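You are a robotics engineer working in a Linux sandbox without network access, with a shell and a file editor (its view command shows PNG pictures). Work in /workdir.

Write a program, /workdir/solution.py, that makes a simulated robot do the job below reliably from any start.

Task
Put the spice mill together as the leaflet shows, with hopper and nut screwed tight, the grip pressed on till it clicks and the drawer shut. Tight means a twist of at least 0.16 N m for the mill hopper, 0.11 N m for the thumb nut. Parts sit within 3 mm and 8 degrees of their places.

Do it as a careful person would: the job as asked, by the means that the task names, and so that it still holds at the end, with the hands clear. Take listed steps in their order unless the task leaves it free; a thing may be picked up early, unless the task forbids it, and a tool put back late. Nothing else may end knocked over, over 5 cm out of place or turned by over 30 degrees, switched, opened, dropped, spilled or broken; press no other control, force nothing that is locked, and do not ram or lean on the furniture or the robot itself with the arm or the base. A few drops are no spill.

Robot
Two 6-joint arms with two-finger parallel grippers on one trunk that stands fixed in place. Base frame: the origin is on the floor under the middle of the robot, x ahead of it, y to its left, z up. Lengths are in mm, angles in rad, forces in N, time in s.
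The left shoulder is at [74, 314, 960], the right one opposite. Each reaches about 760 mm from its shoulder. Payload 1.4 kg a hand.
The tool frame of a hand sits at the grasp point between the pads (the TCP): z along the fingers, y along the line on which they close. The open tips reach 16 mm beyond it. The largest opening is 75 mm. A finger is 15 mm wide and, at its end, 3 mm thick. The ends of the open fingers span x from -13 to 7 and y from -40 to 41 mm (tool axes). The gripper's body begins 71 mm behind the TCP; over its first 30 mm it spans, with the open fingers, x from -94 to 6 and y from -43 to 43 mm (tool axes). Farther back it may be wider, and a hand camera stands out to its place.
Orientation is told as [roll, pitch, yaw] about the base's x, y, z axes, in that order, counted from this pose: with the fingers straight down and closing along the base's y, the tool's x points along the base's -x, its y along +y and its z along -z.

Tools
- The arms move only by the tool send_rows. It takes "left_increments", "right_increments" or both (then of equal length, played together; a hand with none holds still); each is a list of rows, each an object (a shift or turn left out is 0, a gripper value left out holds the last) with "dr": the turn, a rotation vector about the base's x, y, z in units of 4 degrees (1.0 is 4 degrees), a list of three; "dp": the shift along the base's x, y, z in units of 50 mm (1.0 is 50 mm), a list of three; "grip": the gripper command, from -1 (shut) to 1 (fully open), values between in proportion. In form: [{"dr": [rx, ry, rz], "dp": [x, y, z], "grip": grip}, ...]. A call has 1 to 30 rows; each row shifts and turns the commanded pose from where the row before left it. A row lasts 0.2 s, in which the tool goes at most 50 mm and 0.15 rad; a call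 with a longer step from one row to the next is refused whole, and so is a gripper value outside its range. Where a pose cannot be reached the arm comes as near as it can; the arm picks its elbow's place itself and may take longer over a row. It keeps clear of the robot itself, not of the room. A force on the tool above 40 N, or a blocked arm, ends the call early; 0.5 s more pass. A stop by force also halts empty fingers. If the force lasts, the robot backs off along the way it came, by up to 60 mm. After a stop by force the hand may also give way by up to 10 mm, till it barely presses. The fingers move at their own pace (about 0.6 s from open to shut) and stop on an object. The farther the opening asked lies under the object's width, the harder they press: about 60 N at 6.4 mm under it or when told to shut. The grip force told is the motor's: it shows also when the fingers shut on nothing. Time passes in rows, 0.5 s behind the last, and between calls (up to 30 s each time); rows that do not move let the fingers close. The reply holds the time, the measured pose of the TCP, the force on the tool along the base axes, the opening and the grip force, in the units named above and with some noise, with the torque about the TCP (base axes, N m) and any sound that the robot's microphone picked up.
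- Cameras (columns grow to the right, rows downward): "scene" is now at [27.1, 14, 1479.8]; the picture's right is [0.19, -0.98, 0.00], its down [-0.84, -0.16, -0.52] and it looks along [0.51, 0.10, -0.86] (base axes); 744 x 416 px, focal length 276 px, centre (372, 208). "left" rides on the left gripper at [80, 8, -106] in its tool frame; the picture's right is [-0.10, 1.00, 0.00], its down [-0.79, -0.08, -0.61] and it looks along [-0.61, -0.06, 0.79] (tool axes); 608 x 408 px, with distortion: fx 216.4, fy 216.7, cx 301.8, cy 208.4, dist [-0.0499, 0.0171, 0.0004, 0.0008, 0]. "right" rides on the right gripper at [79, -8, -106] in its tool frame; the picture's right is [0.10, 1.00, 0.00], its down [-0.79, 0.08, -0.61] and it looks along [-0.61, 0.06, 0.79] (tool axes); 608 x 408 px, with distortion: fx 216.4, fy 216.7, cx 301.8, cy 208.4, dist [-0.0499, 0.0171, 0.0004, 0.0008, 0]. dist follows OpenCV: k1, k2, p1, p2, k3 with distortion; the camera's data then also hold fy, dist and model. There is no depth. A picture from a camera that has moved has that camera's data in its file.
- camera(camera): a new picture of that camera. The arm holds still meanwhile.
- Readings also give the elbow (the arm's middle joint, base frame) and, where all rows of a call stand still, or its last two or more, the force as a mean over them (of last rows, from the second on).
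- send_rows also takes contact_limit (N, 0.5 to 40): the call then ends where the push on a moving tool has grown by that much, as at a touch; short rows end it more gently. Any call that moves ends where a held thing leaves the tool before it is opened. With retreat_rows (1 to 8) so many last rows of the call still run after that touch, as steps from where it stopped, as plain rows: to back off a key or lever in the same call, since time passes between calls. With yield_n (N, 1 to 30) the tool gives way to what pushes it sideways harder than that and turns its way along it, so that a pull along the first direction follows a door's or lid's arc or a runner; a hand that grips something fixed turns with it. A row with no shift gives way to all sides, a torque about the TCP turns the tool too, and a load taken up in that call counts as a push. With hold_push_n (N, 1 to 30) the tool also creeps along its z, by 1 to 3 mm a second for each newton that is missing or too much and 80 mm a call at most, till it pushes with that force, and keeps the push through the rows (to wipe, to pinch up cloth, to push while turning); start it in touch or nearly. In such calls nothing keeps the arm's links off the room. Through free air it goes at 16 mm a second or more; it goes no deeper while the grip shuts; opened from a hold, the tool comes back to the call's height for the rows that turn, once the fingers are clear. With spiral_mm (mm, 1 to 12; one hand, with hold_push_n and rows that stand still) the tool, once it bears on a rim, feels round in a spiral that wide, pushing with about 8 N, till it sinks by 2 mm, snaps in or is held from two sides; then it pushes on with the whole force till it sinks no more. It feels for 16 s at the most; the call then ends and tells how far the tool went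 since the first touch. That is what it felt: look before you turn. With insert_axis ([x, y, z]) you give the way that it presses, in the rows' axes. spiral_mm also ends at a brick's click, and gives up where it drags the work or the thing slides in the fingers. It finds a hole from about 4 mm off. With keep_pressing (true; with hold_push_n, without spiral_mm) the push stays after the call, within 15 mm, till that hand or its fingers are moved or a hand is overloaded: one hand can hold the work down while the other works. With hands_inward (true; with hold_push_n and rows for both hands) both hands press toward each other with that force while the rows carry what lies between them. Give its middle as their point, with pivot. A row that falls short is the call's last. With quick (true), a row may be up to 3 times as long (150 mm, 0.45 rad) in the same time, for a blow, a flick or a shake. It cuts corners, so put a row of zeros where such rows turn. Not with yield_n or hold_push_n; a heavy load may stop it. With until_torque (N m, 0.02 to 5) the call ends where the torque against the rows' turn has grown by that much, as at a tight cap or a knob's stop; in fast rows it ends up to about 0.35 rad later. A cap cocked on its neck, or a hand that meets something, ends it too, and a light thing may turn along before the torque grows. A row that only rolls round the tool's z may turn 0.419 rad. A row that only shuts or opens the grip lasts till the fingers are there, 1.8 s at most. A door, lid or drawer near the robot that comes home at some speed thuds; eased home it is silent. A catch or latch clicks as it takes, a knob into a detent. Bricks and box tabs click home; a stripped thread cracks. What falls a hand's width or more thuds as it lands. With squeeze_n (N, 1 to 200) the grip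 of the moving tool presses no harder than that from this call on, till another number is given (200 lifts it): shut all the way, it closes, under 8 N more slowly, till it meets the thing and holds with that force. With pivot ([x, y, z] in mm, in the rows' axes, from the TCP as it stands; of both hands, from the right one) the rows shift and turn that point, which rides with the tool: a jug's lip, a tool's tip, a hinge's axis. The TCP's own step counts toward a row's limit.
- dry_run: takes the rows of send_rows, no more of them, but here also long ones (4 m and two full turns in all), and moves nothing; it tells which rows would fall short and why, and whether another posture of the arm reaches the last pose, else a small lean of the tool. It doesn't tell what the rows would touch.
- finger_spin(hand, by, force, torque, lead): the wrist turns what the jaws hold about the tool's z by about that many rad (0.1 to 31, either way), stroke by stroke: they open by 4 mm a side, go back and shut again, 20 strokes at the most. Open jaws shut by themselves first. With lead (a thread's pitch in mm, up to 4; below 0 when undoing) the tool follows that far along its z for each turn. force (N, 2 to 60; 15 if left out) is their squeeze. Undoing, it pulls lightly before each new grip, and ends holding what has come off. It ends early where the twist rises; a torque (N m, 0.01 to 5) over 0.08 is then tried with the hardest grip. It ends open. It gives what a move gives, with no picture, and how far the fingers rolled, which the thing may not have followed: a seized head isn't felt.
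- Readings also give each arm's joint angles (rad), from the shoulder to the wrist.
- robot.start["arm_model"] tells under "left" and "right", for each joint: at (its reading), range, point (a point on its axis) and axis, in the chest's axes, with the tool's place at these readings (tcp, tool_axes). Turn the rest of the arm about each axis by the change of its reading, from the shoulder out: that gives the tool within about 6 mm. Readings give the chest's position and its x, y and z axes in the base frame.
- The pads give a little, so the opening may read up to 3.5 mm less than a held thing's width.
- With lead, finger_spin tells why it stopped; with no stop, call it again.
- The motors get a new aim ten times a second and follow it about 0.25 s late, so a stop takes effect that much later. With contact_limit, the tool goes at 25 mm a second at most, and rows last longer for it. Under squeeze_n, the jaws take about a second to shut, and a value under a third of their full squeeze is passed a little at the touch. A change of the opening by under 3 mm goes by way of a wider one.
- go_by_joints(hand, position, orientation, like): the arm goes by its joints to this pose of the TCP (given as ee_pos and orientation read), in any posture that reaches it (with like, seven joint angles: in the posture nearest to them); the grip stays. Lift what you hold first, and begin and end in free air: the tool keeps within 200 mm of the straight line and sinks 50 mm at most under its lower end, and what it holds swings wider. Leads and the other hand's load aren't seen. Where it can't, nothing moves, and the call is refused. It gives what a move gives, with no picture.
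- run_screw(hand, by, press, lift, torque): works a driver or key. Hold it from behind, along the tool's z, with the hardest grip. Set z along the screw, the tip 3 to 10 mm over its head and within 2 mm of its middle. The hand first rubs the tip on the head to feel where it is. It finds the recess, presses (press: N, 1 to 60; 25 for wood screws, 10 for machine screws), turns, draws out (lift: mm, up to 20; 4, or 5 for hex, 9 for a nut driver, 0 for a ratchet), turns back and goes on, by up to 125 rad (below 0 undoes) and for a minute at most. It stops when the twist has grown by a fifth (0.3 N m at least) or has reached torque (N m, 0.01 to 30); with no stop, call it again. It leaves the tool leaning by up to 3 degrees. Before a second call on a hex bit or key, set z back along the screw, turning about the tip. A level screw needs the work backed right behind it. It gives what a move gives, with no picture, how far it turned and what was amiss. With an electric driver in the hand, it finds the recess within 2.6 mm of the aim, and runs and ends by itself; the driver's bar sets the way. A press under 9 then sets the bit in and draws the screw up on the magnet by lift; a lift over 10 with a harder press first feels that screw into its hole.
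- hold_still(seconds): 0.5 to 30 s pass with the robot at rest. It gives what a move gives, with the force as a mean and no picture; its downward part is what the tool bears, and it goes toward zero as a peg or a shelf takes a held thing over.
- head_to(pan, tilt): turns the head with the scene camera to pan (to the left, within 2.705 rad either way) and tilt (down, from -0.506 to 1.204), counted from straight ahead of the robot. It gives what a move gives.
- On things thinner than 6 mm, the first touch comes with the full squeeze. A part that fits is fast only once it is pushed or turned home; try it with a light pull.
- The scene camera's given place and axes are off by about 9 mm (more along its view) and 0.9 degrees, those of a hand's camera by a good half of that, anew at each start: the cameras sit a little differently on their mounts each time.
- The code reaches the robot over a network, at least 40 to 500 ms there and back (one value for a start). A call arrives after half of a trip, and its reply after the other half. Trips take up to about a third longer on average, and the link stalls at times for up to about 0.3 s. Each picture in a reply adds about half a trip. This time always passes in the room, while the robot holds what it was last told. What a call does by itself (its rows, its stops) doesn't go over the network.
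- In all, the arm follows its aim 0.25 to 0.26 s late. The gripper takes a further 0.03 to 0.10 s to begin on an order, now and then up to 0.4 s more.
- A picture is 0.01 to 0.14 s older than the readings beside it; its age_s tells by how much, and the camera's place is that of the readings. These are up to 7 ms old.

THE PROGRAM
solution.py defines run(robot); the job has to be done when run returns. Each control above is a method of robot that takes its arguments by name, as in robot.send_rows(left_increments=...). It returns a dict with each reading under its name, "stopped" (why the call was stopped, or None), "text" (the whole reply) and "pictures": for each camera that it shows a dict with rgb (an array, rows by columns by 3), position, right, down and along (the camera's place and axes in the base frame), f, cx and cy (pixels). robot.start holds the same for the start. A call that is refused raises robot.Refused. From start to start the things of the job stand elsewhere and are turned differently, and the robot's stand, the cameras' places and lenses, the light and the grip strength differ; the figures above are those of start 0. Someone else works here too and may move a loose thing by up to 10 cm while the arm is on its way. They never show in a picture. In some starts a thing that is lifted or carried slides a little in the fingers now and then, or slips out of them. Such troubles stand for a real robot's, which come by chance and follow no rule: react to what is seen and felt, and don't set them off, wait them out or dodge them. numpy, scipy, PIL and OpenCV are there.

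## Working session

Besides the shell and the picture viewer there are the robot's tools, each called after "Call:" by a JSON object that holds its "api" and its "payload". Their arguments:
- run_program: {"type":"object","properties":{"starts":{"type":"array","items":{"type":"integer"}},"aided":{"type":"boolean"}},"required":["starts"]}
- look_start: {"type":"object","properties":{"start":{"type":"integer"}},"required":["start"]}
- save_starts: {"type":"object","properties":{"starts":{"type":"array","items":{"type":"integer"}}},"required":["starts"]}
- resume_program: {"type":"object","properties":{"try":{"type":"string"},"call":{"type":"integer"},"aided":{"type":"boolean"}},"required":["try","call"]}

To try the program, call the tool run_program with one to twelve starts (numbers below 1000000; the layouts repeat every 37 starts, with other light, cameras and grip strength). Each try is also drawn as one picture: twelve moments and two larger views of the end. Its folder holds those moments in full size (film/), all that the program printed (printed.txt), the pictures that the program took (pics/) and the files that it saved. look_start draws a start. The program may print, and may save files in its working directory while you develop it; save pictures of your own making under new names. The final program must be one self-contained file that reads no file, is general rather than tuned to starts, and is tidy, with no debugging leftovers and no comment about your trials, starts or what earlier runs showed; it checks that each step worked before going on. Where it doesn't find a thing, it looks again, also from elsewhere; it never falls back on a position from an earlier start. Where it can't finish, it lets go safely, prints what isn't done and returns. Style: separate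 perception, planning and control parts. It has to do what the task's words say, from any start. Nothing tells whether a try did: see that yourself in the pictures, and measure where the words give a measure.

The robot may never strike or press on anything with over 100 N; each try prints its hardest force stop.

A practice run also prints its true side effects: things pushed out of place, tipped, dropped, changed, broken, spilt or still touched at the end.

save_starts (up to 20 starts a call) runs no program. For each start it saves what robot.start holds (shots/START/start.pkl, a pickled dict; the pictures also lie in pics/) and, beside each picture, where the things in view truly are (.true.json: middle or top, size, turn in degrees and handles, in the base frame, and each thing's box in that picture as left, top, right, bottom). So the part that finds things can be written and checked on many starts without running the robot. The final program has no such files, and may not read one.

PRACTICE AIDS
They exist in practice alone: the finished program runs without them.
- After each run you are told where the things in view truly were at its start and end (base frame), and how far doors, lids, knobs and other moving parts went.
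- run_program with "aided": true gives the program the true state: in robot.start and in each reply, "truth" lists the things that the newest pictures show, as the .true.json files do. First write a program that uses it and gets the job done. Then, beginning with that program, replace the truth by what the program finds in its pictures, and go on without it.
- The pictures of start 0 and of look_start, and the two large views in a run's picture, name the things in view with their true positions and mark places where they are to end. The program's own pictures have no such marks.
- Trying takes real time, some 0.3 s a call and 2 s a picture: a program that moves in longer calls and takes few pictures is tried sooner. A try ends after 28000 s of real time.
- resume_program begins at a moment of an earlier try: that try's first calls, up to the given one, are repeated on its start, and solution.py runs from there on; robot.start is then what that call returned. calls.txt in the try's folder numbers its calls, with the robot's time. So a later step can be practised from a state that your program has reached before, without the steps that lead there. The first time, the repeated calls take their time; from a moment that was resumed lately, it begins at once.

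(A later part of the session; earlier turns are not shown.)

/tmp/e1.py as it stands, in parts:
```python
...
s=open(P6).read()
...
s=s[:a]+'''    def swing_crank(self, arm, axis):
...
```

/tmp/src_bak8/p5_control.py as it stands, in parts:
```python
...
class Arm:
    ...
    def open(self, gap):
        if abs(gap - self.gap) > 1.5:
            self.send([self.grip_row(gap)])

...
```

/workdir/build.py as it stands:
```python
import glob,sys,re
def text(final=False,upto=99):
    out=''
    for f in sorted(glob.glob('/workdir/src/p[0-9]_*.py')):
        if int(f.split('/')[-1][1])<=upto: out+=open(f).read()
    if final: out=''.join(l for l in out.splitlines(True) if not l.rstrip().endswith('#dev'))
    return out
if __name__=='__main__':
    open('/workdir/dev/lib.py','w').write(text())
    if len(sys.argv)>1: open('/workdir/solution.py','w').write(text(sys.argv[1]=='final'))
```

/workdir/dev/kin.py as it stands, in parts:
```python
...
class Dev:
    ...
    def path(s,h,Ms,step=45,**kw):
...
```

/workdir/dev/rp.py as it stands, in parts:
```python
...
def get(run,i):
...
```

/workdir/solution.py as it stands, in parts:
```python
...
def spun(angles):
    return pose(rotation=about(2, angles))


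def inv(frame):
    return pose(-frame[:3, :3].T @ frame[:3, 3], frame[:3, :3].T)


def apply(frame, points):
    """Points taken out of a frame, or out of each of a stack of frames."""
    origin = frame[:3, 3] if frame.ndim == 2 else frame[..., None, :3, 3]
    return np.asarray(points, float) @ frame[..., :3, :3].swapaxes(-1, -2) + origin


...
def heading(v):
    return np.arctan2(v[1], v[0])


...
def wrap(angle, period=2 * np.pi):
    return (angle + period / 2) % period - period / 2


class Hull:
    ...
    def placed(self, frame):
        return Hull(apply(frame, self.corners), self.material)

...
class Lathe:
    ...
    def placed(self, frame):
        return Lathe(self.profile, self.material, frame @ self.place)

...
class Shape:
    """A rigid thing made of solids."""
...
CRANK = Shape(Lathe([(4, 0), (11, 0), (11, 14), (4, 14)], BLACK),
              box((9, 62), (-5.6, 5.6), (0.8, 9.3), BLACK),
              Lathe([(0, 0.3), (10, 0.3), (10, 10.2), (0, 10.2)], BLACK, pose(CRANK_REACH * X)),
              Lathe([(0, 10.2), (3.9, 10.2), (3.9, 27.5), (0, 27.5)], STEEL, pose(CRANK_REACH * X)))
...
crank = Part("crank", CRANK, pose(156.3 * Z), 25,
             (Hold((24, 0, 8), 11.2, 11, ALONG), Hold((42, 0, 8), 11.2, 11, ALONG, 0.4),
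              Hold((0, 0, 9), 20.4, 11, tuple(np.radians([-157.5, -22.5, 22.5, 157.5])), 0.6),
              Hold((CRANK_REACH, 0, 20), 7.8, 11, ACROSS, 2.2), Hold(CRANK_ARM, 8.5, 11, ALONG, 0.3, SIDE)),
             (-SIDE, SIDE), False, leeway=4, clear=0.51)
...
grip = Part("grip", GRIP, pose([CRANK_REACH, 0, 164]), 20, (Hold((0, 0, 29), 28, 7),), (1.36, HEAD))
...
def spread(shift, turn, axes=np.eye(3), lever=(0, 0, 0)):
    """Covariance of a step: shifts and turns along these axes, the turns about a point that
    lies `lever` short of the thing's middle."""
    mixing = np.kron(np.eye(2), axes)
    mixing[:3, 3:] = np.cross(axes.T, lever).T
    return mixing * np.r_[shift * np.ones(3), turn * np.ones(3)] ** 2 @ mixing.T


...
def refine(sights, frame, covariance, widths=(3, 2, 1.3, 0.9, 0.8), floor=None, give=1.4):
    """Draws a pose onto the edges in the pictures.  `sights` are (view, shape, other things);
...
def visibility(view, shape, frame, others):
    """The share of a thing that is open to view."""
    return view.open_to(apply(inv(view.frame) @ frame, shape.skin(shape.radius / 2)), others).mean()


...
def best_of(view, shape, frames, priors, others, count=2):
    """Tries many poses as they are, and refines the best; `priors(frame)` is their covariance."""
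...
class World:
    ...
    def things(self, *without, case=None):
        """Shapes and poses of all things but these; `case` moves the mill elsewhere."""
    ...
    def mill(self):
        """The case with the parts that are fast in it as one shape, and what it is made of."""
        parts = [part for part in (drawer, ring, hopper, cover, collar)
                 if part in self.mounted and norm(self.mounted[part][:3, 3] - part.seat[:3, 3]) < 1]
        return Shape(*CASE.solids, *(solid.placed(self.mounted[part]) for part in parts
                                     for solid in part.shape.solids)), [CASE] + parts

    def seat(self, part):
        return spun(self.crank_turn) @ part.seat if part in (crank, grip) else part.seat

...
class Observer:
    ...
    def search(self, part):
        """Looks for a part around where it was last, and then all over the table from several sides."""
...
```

View /workdir/v/a.png

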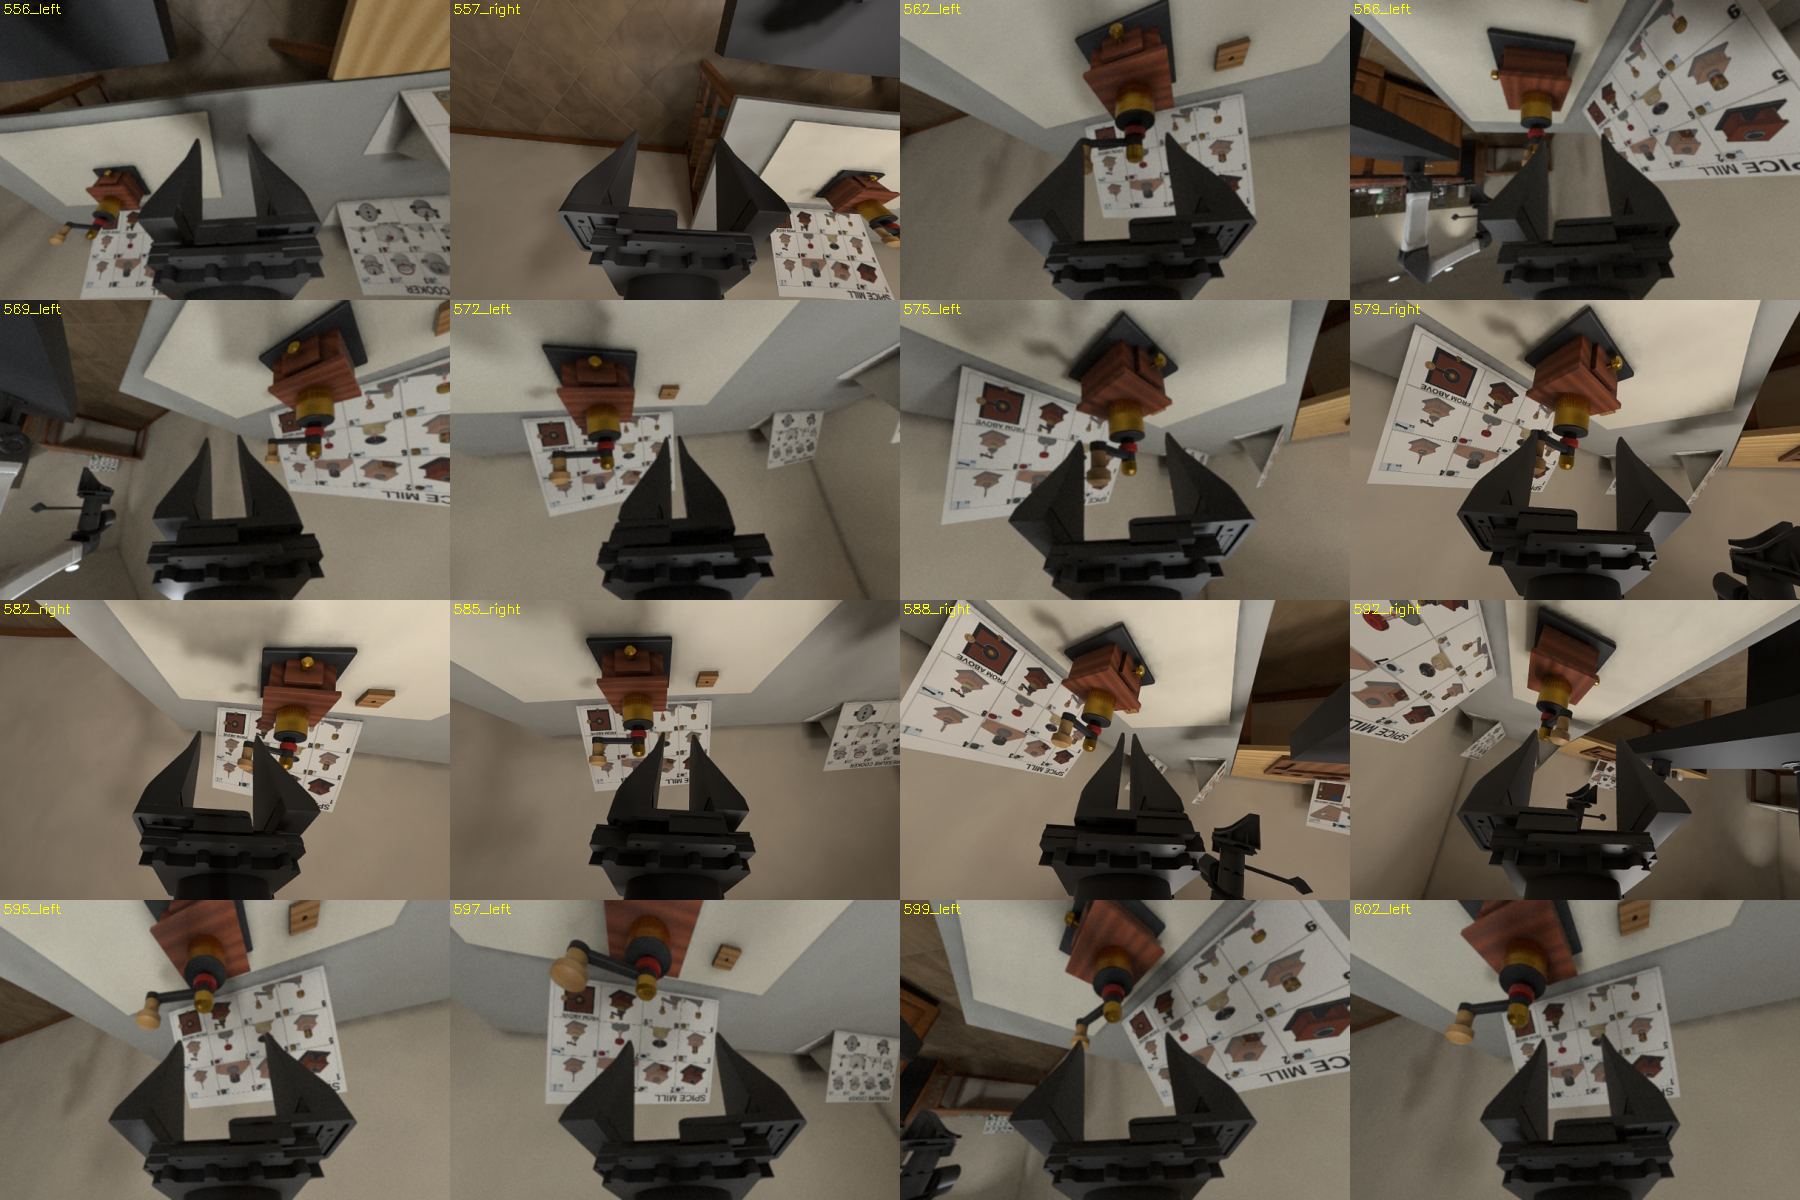

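```bash
cd /workdir; cp /tmp/final_045.py solution.py; for r in 044 045; do echo $r; stat -c '%y' runs/${r}_*/solution.py | sort | sed -n '1p'; stat -c '%y' runs/${r}_*/pics/000_scene.png | sort | sed -n '1p;$p'; stat -c '%y' runs/${r}_*/film.png | sort | cut -c12-19 | tr '\n' ' '; echo; done
cat > dev/cg.py <<'EOF'
from rp import *
import re,sys
from multiprocessing import Pool
JOINED=Shape(*CRANK.solids,*(s.placed(inv(crank.seat)@grip.seat) for s in grip.shape.solids))
def one(a):
    run,i=a
    v,W,d=get(run,i)
    if grip not in W.mounted: return None
    T,C=d['truth'].get('mill crank'),d['truth'].get('spice mill case')
    true=wrap(np.radians(T['yaw']-C['yaw'])) if T and C else np.nan
    shape,members=W.mill()
    case=refine([(v,shape,W.things(*members))],W.case,spread(2.0,(0.003,0.003,0.015)),(4,3,2,1.3,0.9,0.8)).frame
    seats=case@spun(np.radians(np.arange(-60,61,3)))@W.seat(crank)
    f=best_of(v,JOINED,seats,lambda seat:spread(1.5,(0.01,0.025,0.03),seat[:3,:3],seat[:3,:3]@JOINED.middle),W.things(crank,grip,case=case))
    F=inv(case)@f.frame;pin=apply(F,[70,0,0])
    return '%s %d score %.2f sup %.2f turn %.1f pin %.1f true %.1f vis %.2f'%(run,i,f.score,f.support,np.degrees(heading(F[:3,0])),np.degrees(heading(pin)),np.degrees(true),visibility(v,JOINED,f.frame,W.things(crank,grip,case=case)))
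jobs=[('047_start1067',i) for i in (11,12,13,14,2,3,4,5,7,8,9)]
for f in sorted(glob.glob('/workdir/runs/0[34]*/log.txt'))[::-1]:
    run=f.split('/')[-2]
    for l in open(f):
        if ('SWING' in l or 'INSPECT' in l) and len(jobs)<40:
            i=int(re.search(r'#(\d+)',l)[1])+('SWING' in l)
            if os.path.exists(f'/workdir/runs/{run}/view_{i:03d}.pkl'): jobs.append((run,i))
with Pool(4) as p:
    for r in p.imap(one,jobs):
        if r: print(r,flush=True)
EOF
cd dev; timeout 60 python3 cg.py
```

```text
044
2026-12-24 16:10:57.759356722 +0000
1970-01-01 00:00:00.000000000 +0000
1970-01-01 00:00:00.000000000 +0000
00:00:00 00:00:00 00:00:00 00:00:00 00:00:00 00:00:00 00:00:00 00:00:00 00:00:00 00:00:00 00:00:00 00:00:00 
045
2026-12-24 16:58:40.041997062 +0000
1970-01-01 00:00:00.000000000 +0000
1970-01-01 00:00:00.000000000 +0000
00:00:00 00:00:00 00:00:00 00:00:00 00:00:00 00:00:00 00:00:00 00:00:00 00:00:00 00:00:00 00:00:00 00:00:00 
047_start1067 11 score 0.16 sup 0.28 turn -35.7 pin -35.8 true -12.0 vis 1.00
047_start1067 12 score 0.12 sup 0.32 turn -26.8 pin -26.9 true -12.0 vis 1.00
047_start1067 13 score 0.20 sup 0.34 turn -46.1 pin -46.9 true -12.0 vis 1.00
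047_start1067 14 score 0.16 sup 0.30 turn 1.7 pin 2.4 true -12.0 vis 0.92
047_start1067 2 score 0.31 sup 0.35 turn 18.6 pin 18.9 true -13.0 vis 0.85
047_start1067 3 score 0.20 sup 0.23 turn -60.2 pin -61.0 true -13.0 vis 1.00
047_start1067 4 score 0.23 sup 0.32 turn -47.5 pin -48.0 true -13.0 vis 1.00
047_start1067 5 score 0.18 sup 0.29 turn 26.0 pin 25.3 true -13.0 vis 0.46
047_start1067 7 score 0.28 sup 0.38 turn -59.5 pin -60.5 true -12.0 vis 0.77
047_start1067 8 score 0.29 sup 0.41 turn -45.3 pin -45.4 true -12.0 vis 0.77
047_start1067 9 score 0.19 sup 0.30 turn 50.9 pin 51.1 true -12.0 vis 0.23
041_start405 64 score 0.60 sup 0.59 turn -1.6 pin -3.1 true 0.0 vis 0.69
041_start403 66 score 0.52 sup 0.82 turn -0.9 pin -0.9 true 0.0 vis 0.08
041_start401 73 score 0.61 sup 0.76 turn -3.2 pin -5.0 true 1.0 vis 0.69
041_start399 57 score 0.55 sup 0.57 turn 3.1 pin 3.4 true -1.0 vis 0.77
041_start396 66 score 0.60 sup 0.67 turn -1.7 pin -4.6 true 1.0 vis 0.77
041_start395 68 score 0.63 sup 0.65 turn -107.2 pin -107.1 true -107.0 vis 0.85
041_start395 72 score 0.52 sup 0.82 turn -6.3 pin -6.7 true -6.0 vis 0.23
041_start392 65 score 0.55 sup 0.59 turn 1.3 pin -1.0 true 0.0 vis 0.69
041_start389 63 score 0.57 sup 0.56 turn 0.5 pin 0.1 true -1.0 vis 0.77
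041_start387 83 score 0.60 sup 0.65 turn 3.3 pin 1.4 true 1.0 vis 0.77
041_start381 63 score 0.21 sup 0.65 turn -0.1 pin -0.4 true -1.0 vis 0.15
041_start378 78 score 0.06 sup 0.21 turn -60.4 pin -60.4 true 0.0 vis 0.15
041_start373 62 score 0.59 sup 0.55 turn -2.1 pin -2.4 true 1.0 vis 0.62
040_start369 67 score 0.54 sup 0.81 turn -0.6 pin -0.7 true 0.0 vis 0.08
040_start367 60 score 0.58 sup 0.55 turn -0.7 pin -1.7 true 0.0 vis 0.69
040_start352 69 score 0.47 sup 0.49 turn 3.4 pin 3.8 true 0.0 vis 0.77
040_start347 62 score 0.62 sup 0.69 turn -5.8 pin -7.4 true -2.0 vis 0.85
040_start344 61 score 0.43 sup 0.69 turn 1.4 pin 0.7 true 1.0 vis 0.46
040_start343 59 score 0.52 sup 0.71 turn -0.3 pin 0.2 true 0.0 vis 0.15
040_start342 66 score 0.10 sup 0.73 turn 6.9 pin 6.6 true 1.0 vis 0.08
040_start341 68 score 0.31 sup 0.86 turn -3.9 pin -3.8 true -1.0 vis 0.00
040_start1028 57 score 0.56 sup 0.58 turn 5.0 pin 6.0 true 1.0 vis 0.77
040_start1025 63 score 0.55 sup 0.66 turn -3.4 pin -5.6 true -1.0 vis 0.77
040_start1021 62 score 0.59 sup 0.58 turn -1.3 pin -1.9 true 1.0 vis 0.77
038_start340 77 score 0.58 sup 0.56 turn -3.0 pin -3.1 true 1.0 vis 0.69
038_start338 65 score 0.61 sup 0.69 turn -1.9 pin -4.3 true 2.0 vis 0.77
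038_start337 88 score 0.57 sup 0.58 turn -1.2 pin -2.7 true 0.0 vis 0.69
038_start335 70 score 0.45 sup 0.88 turn -1.3 pin -1.3 true 0.0 vis 0.15
038_start334 67 score 0.61 sup 0.65 turn -2.5 pin -5.4 true 0.0 vis 0.77
```

```bash
cd /workdir; cp /tmp/src_bak14/*.py src/; python3 build.py final; cmp solution.py /tmp/final_045.py && cmp solution.py runs/045_start1060/solution.py && echo identical; grep -c -E "spy|#dev|open\(|pickle|truth" solution.py; python3 -c "import solution; print('imports')"; for r in runs/045_*; do echo "$r: $(tr '\n' '|' < $r/printed.txt)"; done
python3 - <<'EOF'
import cv2,glob,numpy as np
ims=[]
for r in sorted(glob.glob('/workdir/runs/045_*')):
    f=sorted(glob.glob(r+'/film/*.png'));im=cv2.imread(r+'/film.png')[620:980,0:640]
    cv2.putText(im,r[-4:],(5,20),0,0.7,(0,255,255),2);ims.append(im)
cv2.imwrite('/workdir/v/ends.png',np.vstack([np.hstack(ims[i:i+3]) for i in range(0,12,3)]))
EOF
```

```text
identical
0
imports
runs/045_start1056: The spice mill is put together.|
runs/045_start1057: The spice mill is put together.|
runs/045_start1058: The spice mill is put together.|
runs/045_start1059: Trying again: the hopper slipped out of the fingers.|The spice mill is put together.|
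runs/045_start1060: The spice mill is put together.|
runs/045_start1067: The spice mill is put together.|
runs/045_start1090: Trying again: the crank slipped out of the fingers.|The spice mill is put together.|
runs/045_start1096: The spice mill is put together.|
runs/045_start1104: The spice mill is put together.|
runs/045_start1127: The spice mill is put together.|
runs/045_start1164: The spice mill is put together.|
runs/045_start1201: The spice mill is put together.|
```

View /workdir/v/ends.png

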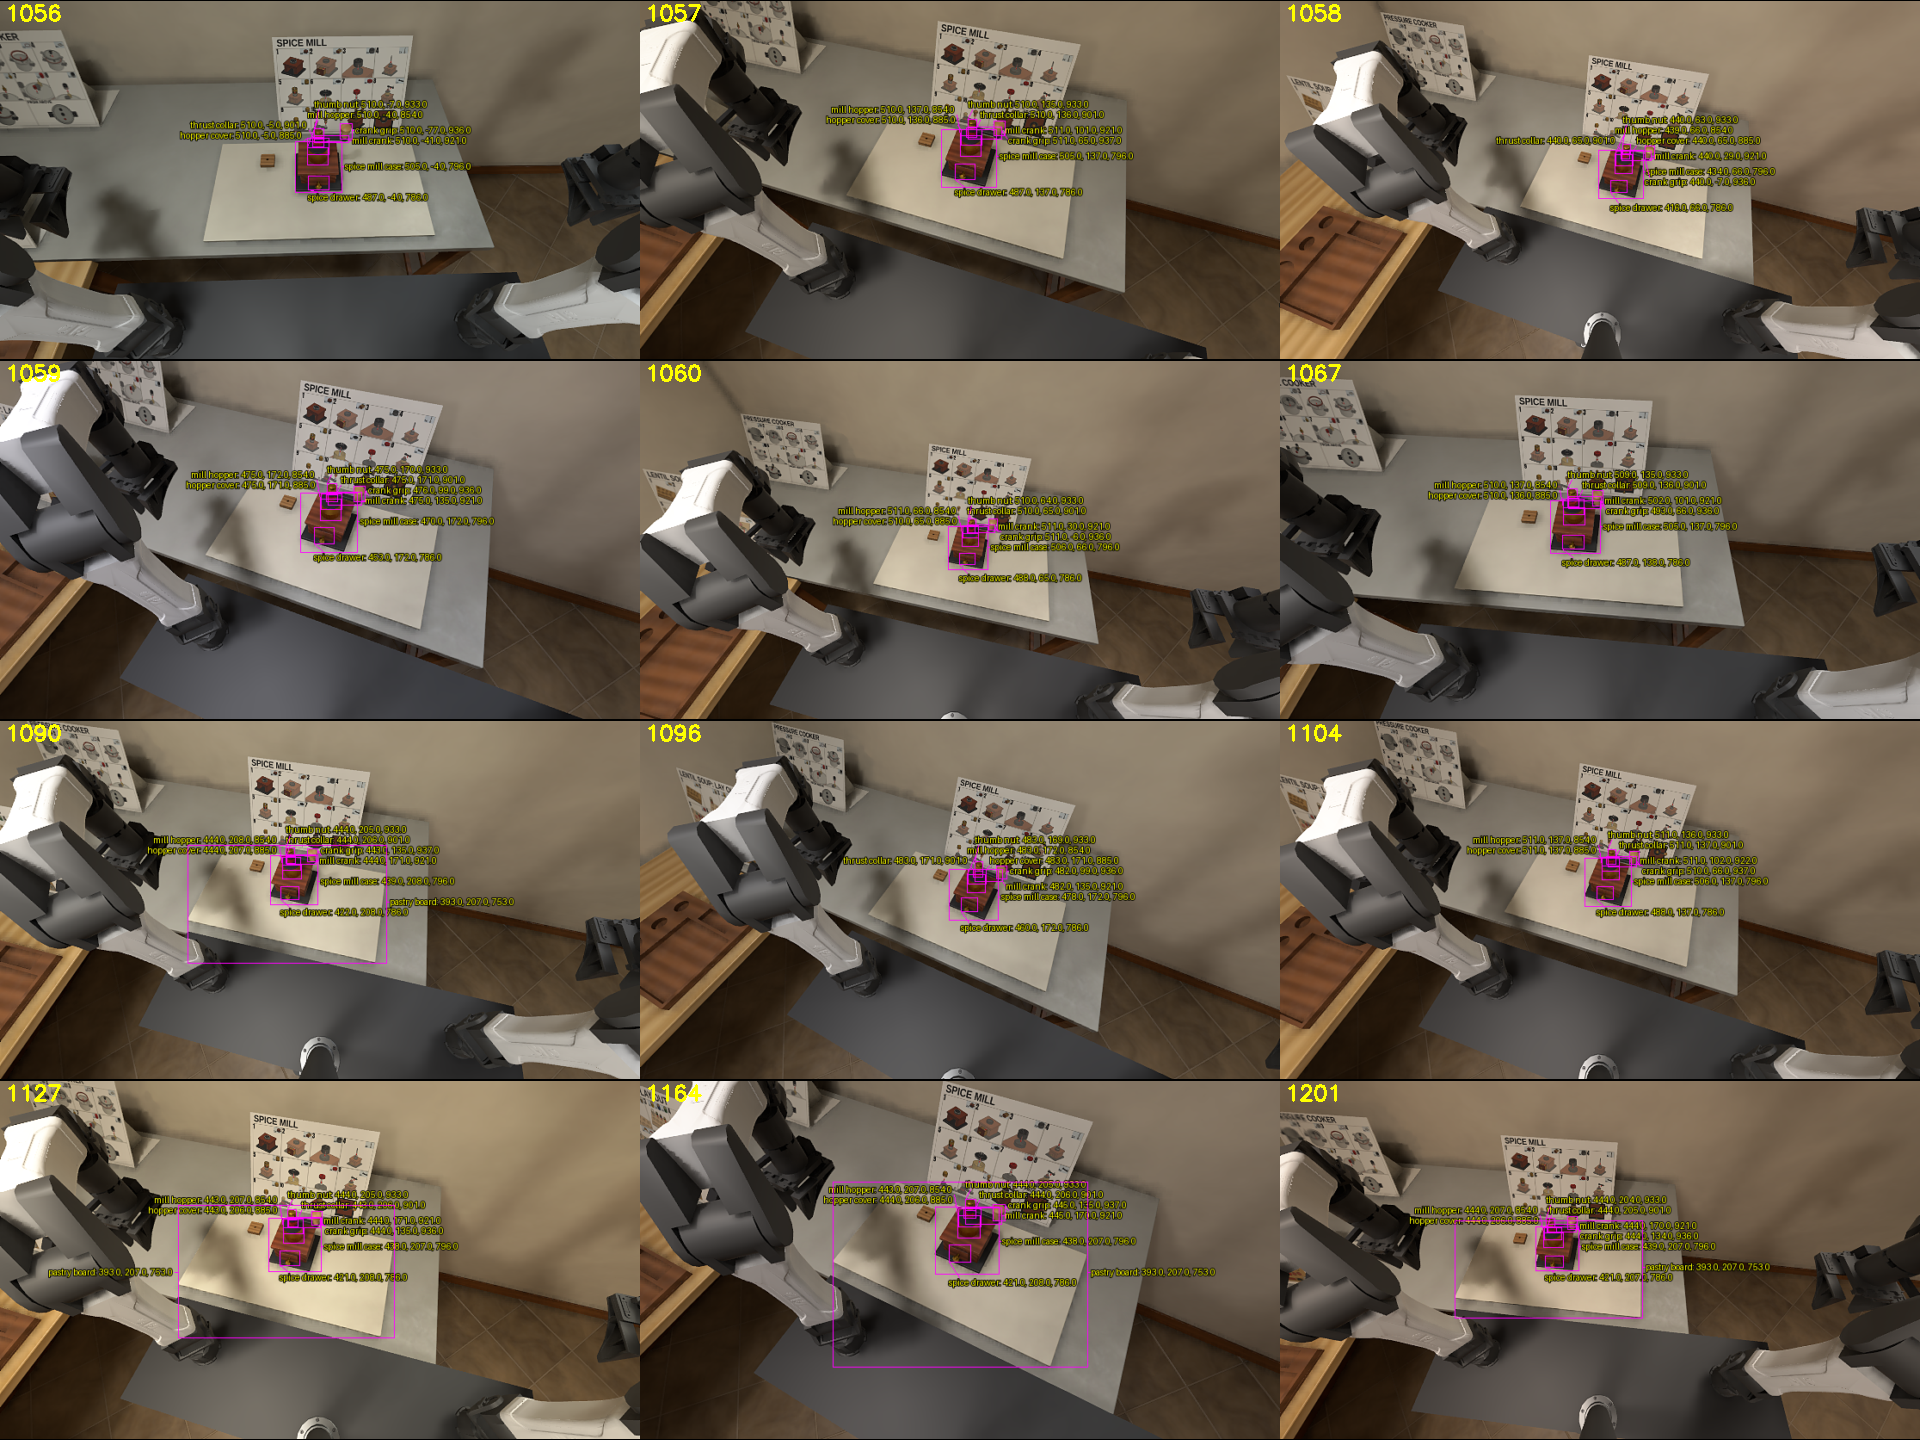

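```bash
cd /workdir; python3 - <<'EOF'
import cv2
im=cv2.imread('runs/045_start1058/film.png')[720:850,200:520]
cv2.imwrite('v/z.png',cv2.resize(im,None,fx=4,fy=4,interpolation=cv2.INTER_CUBIC))
EOF
```

```text
(no output)
```

View /workdir/v/z.png

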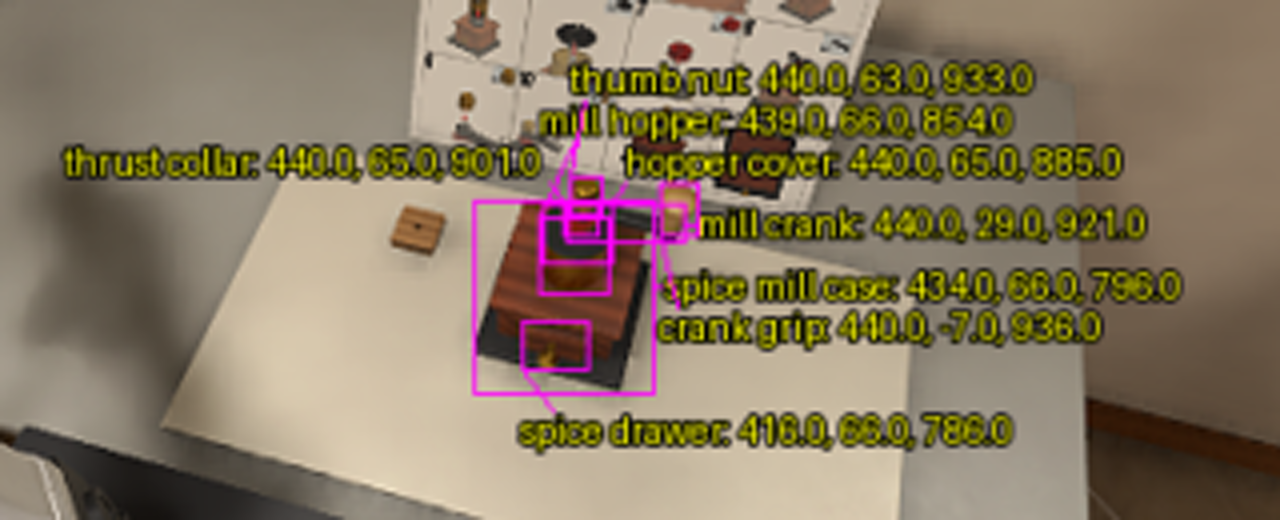

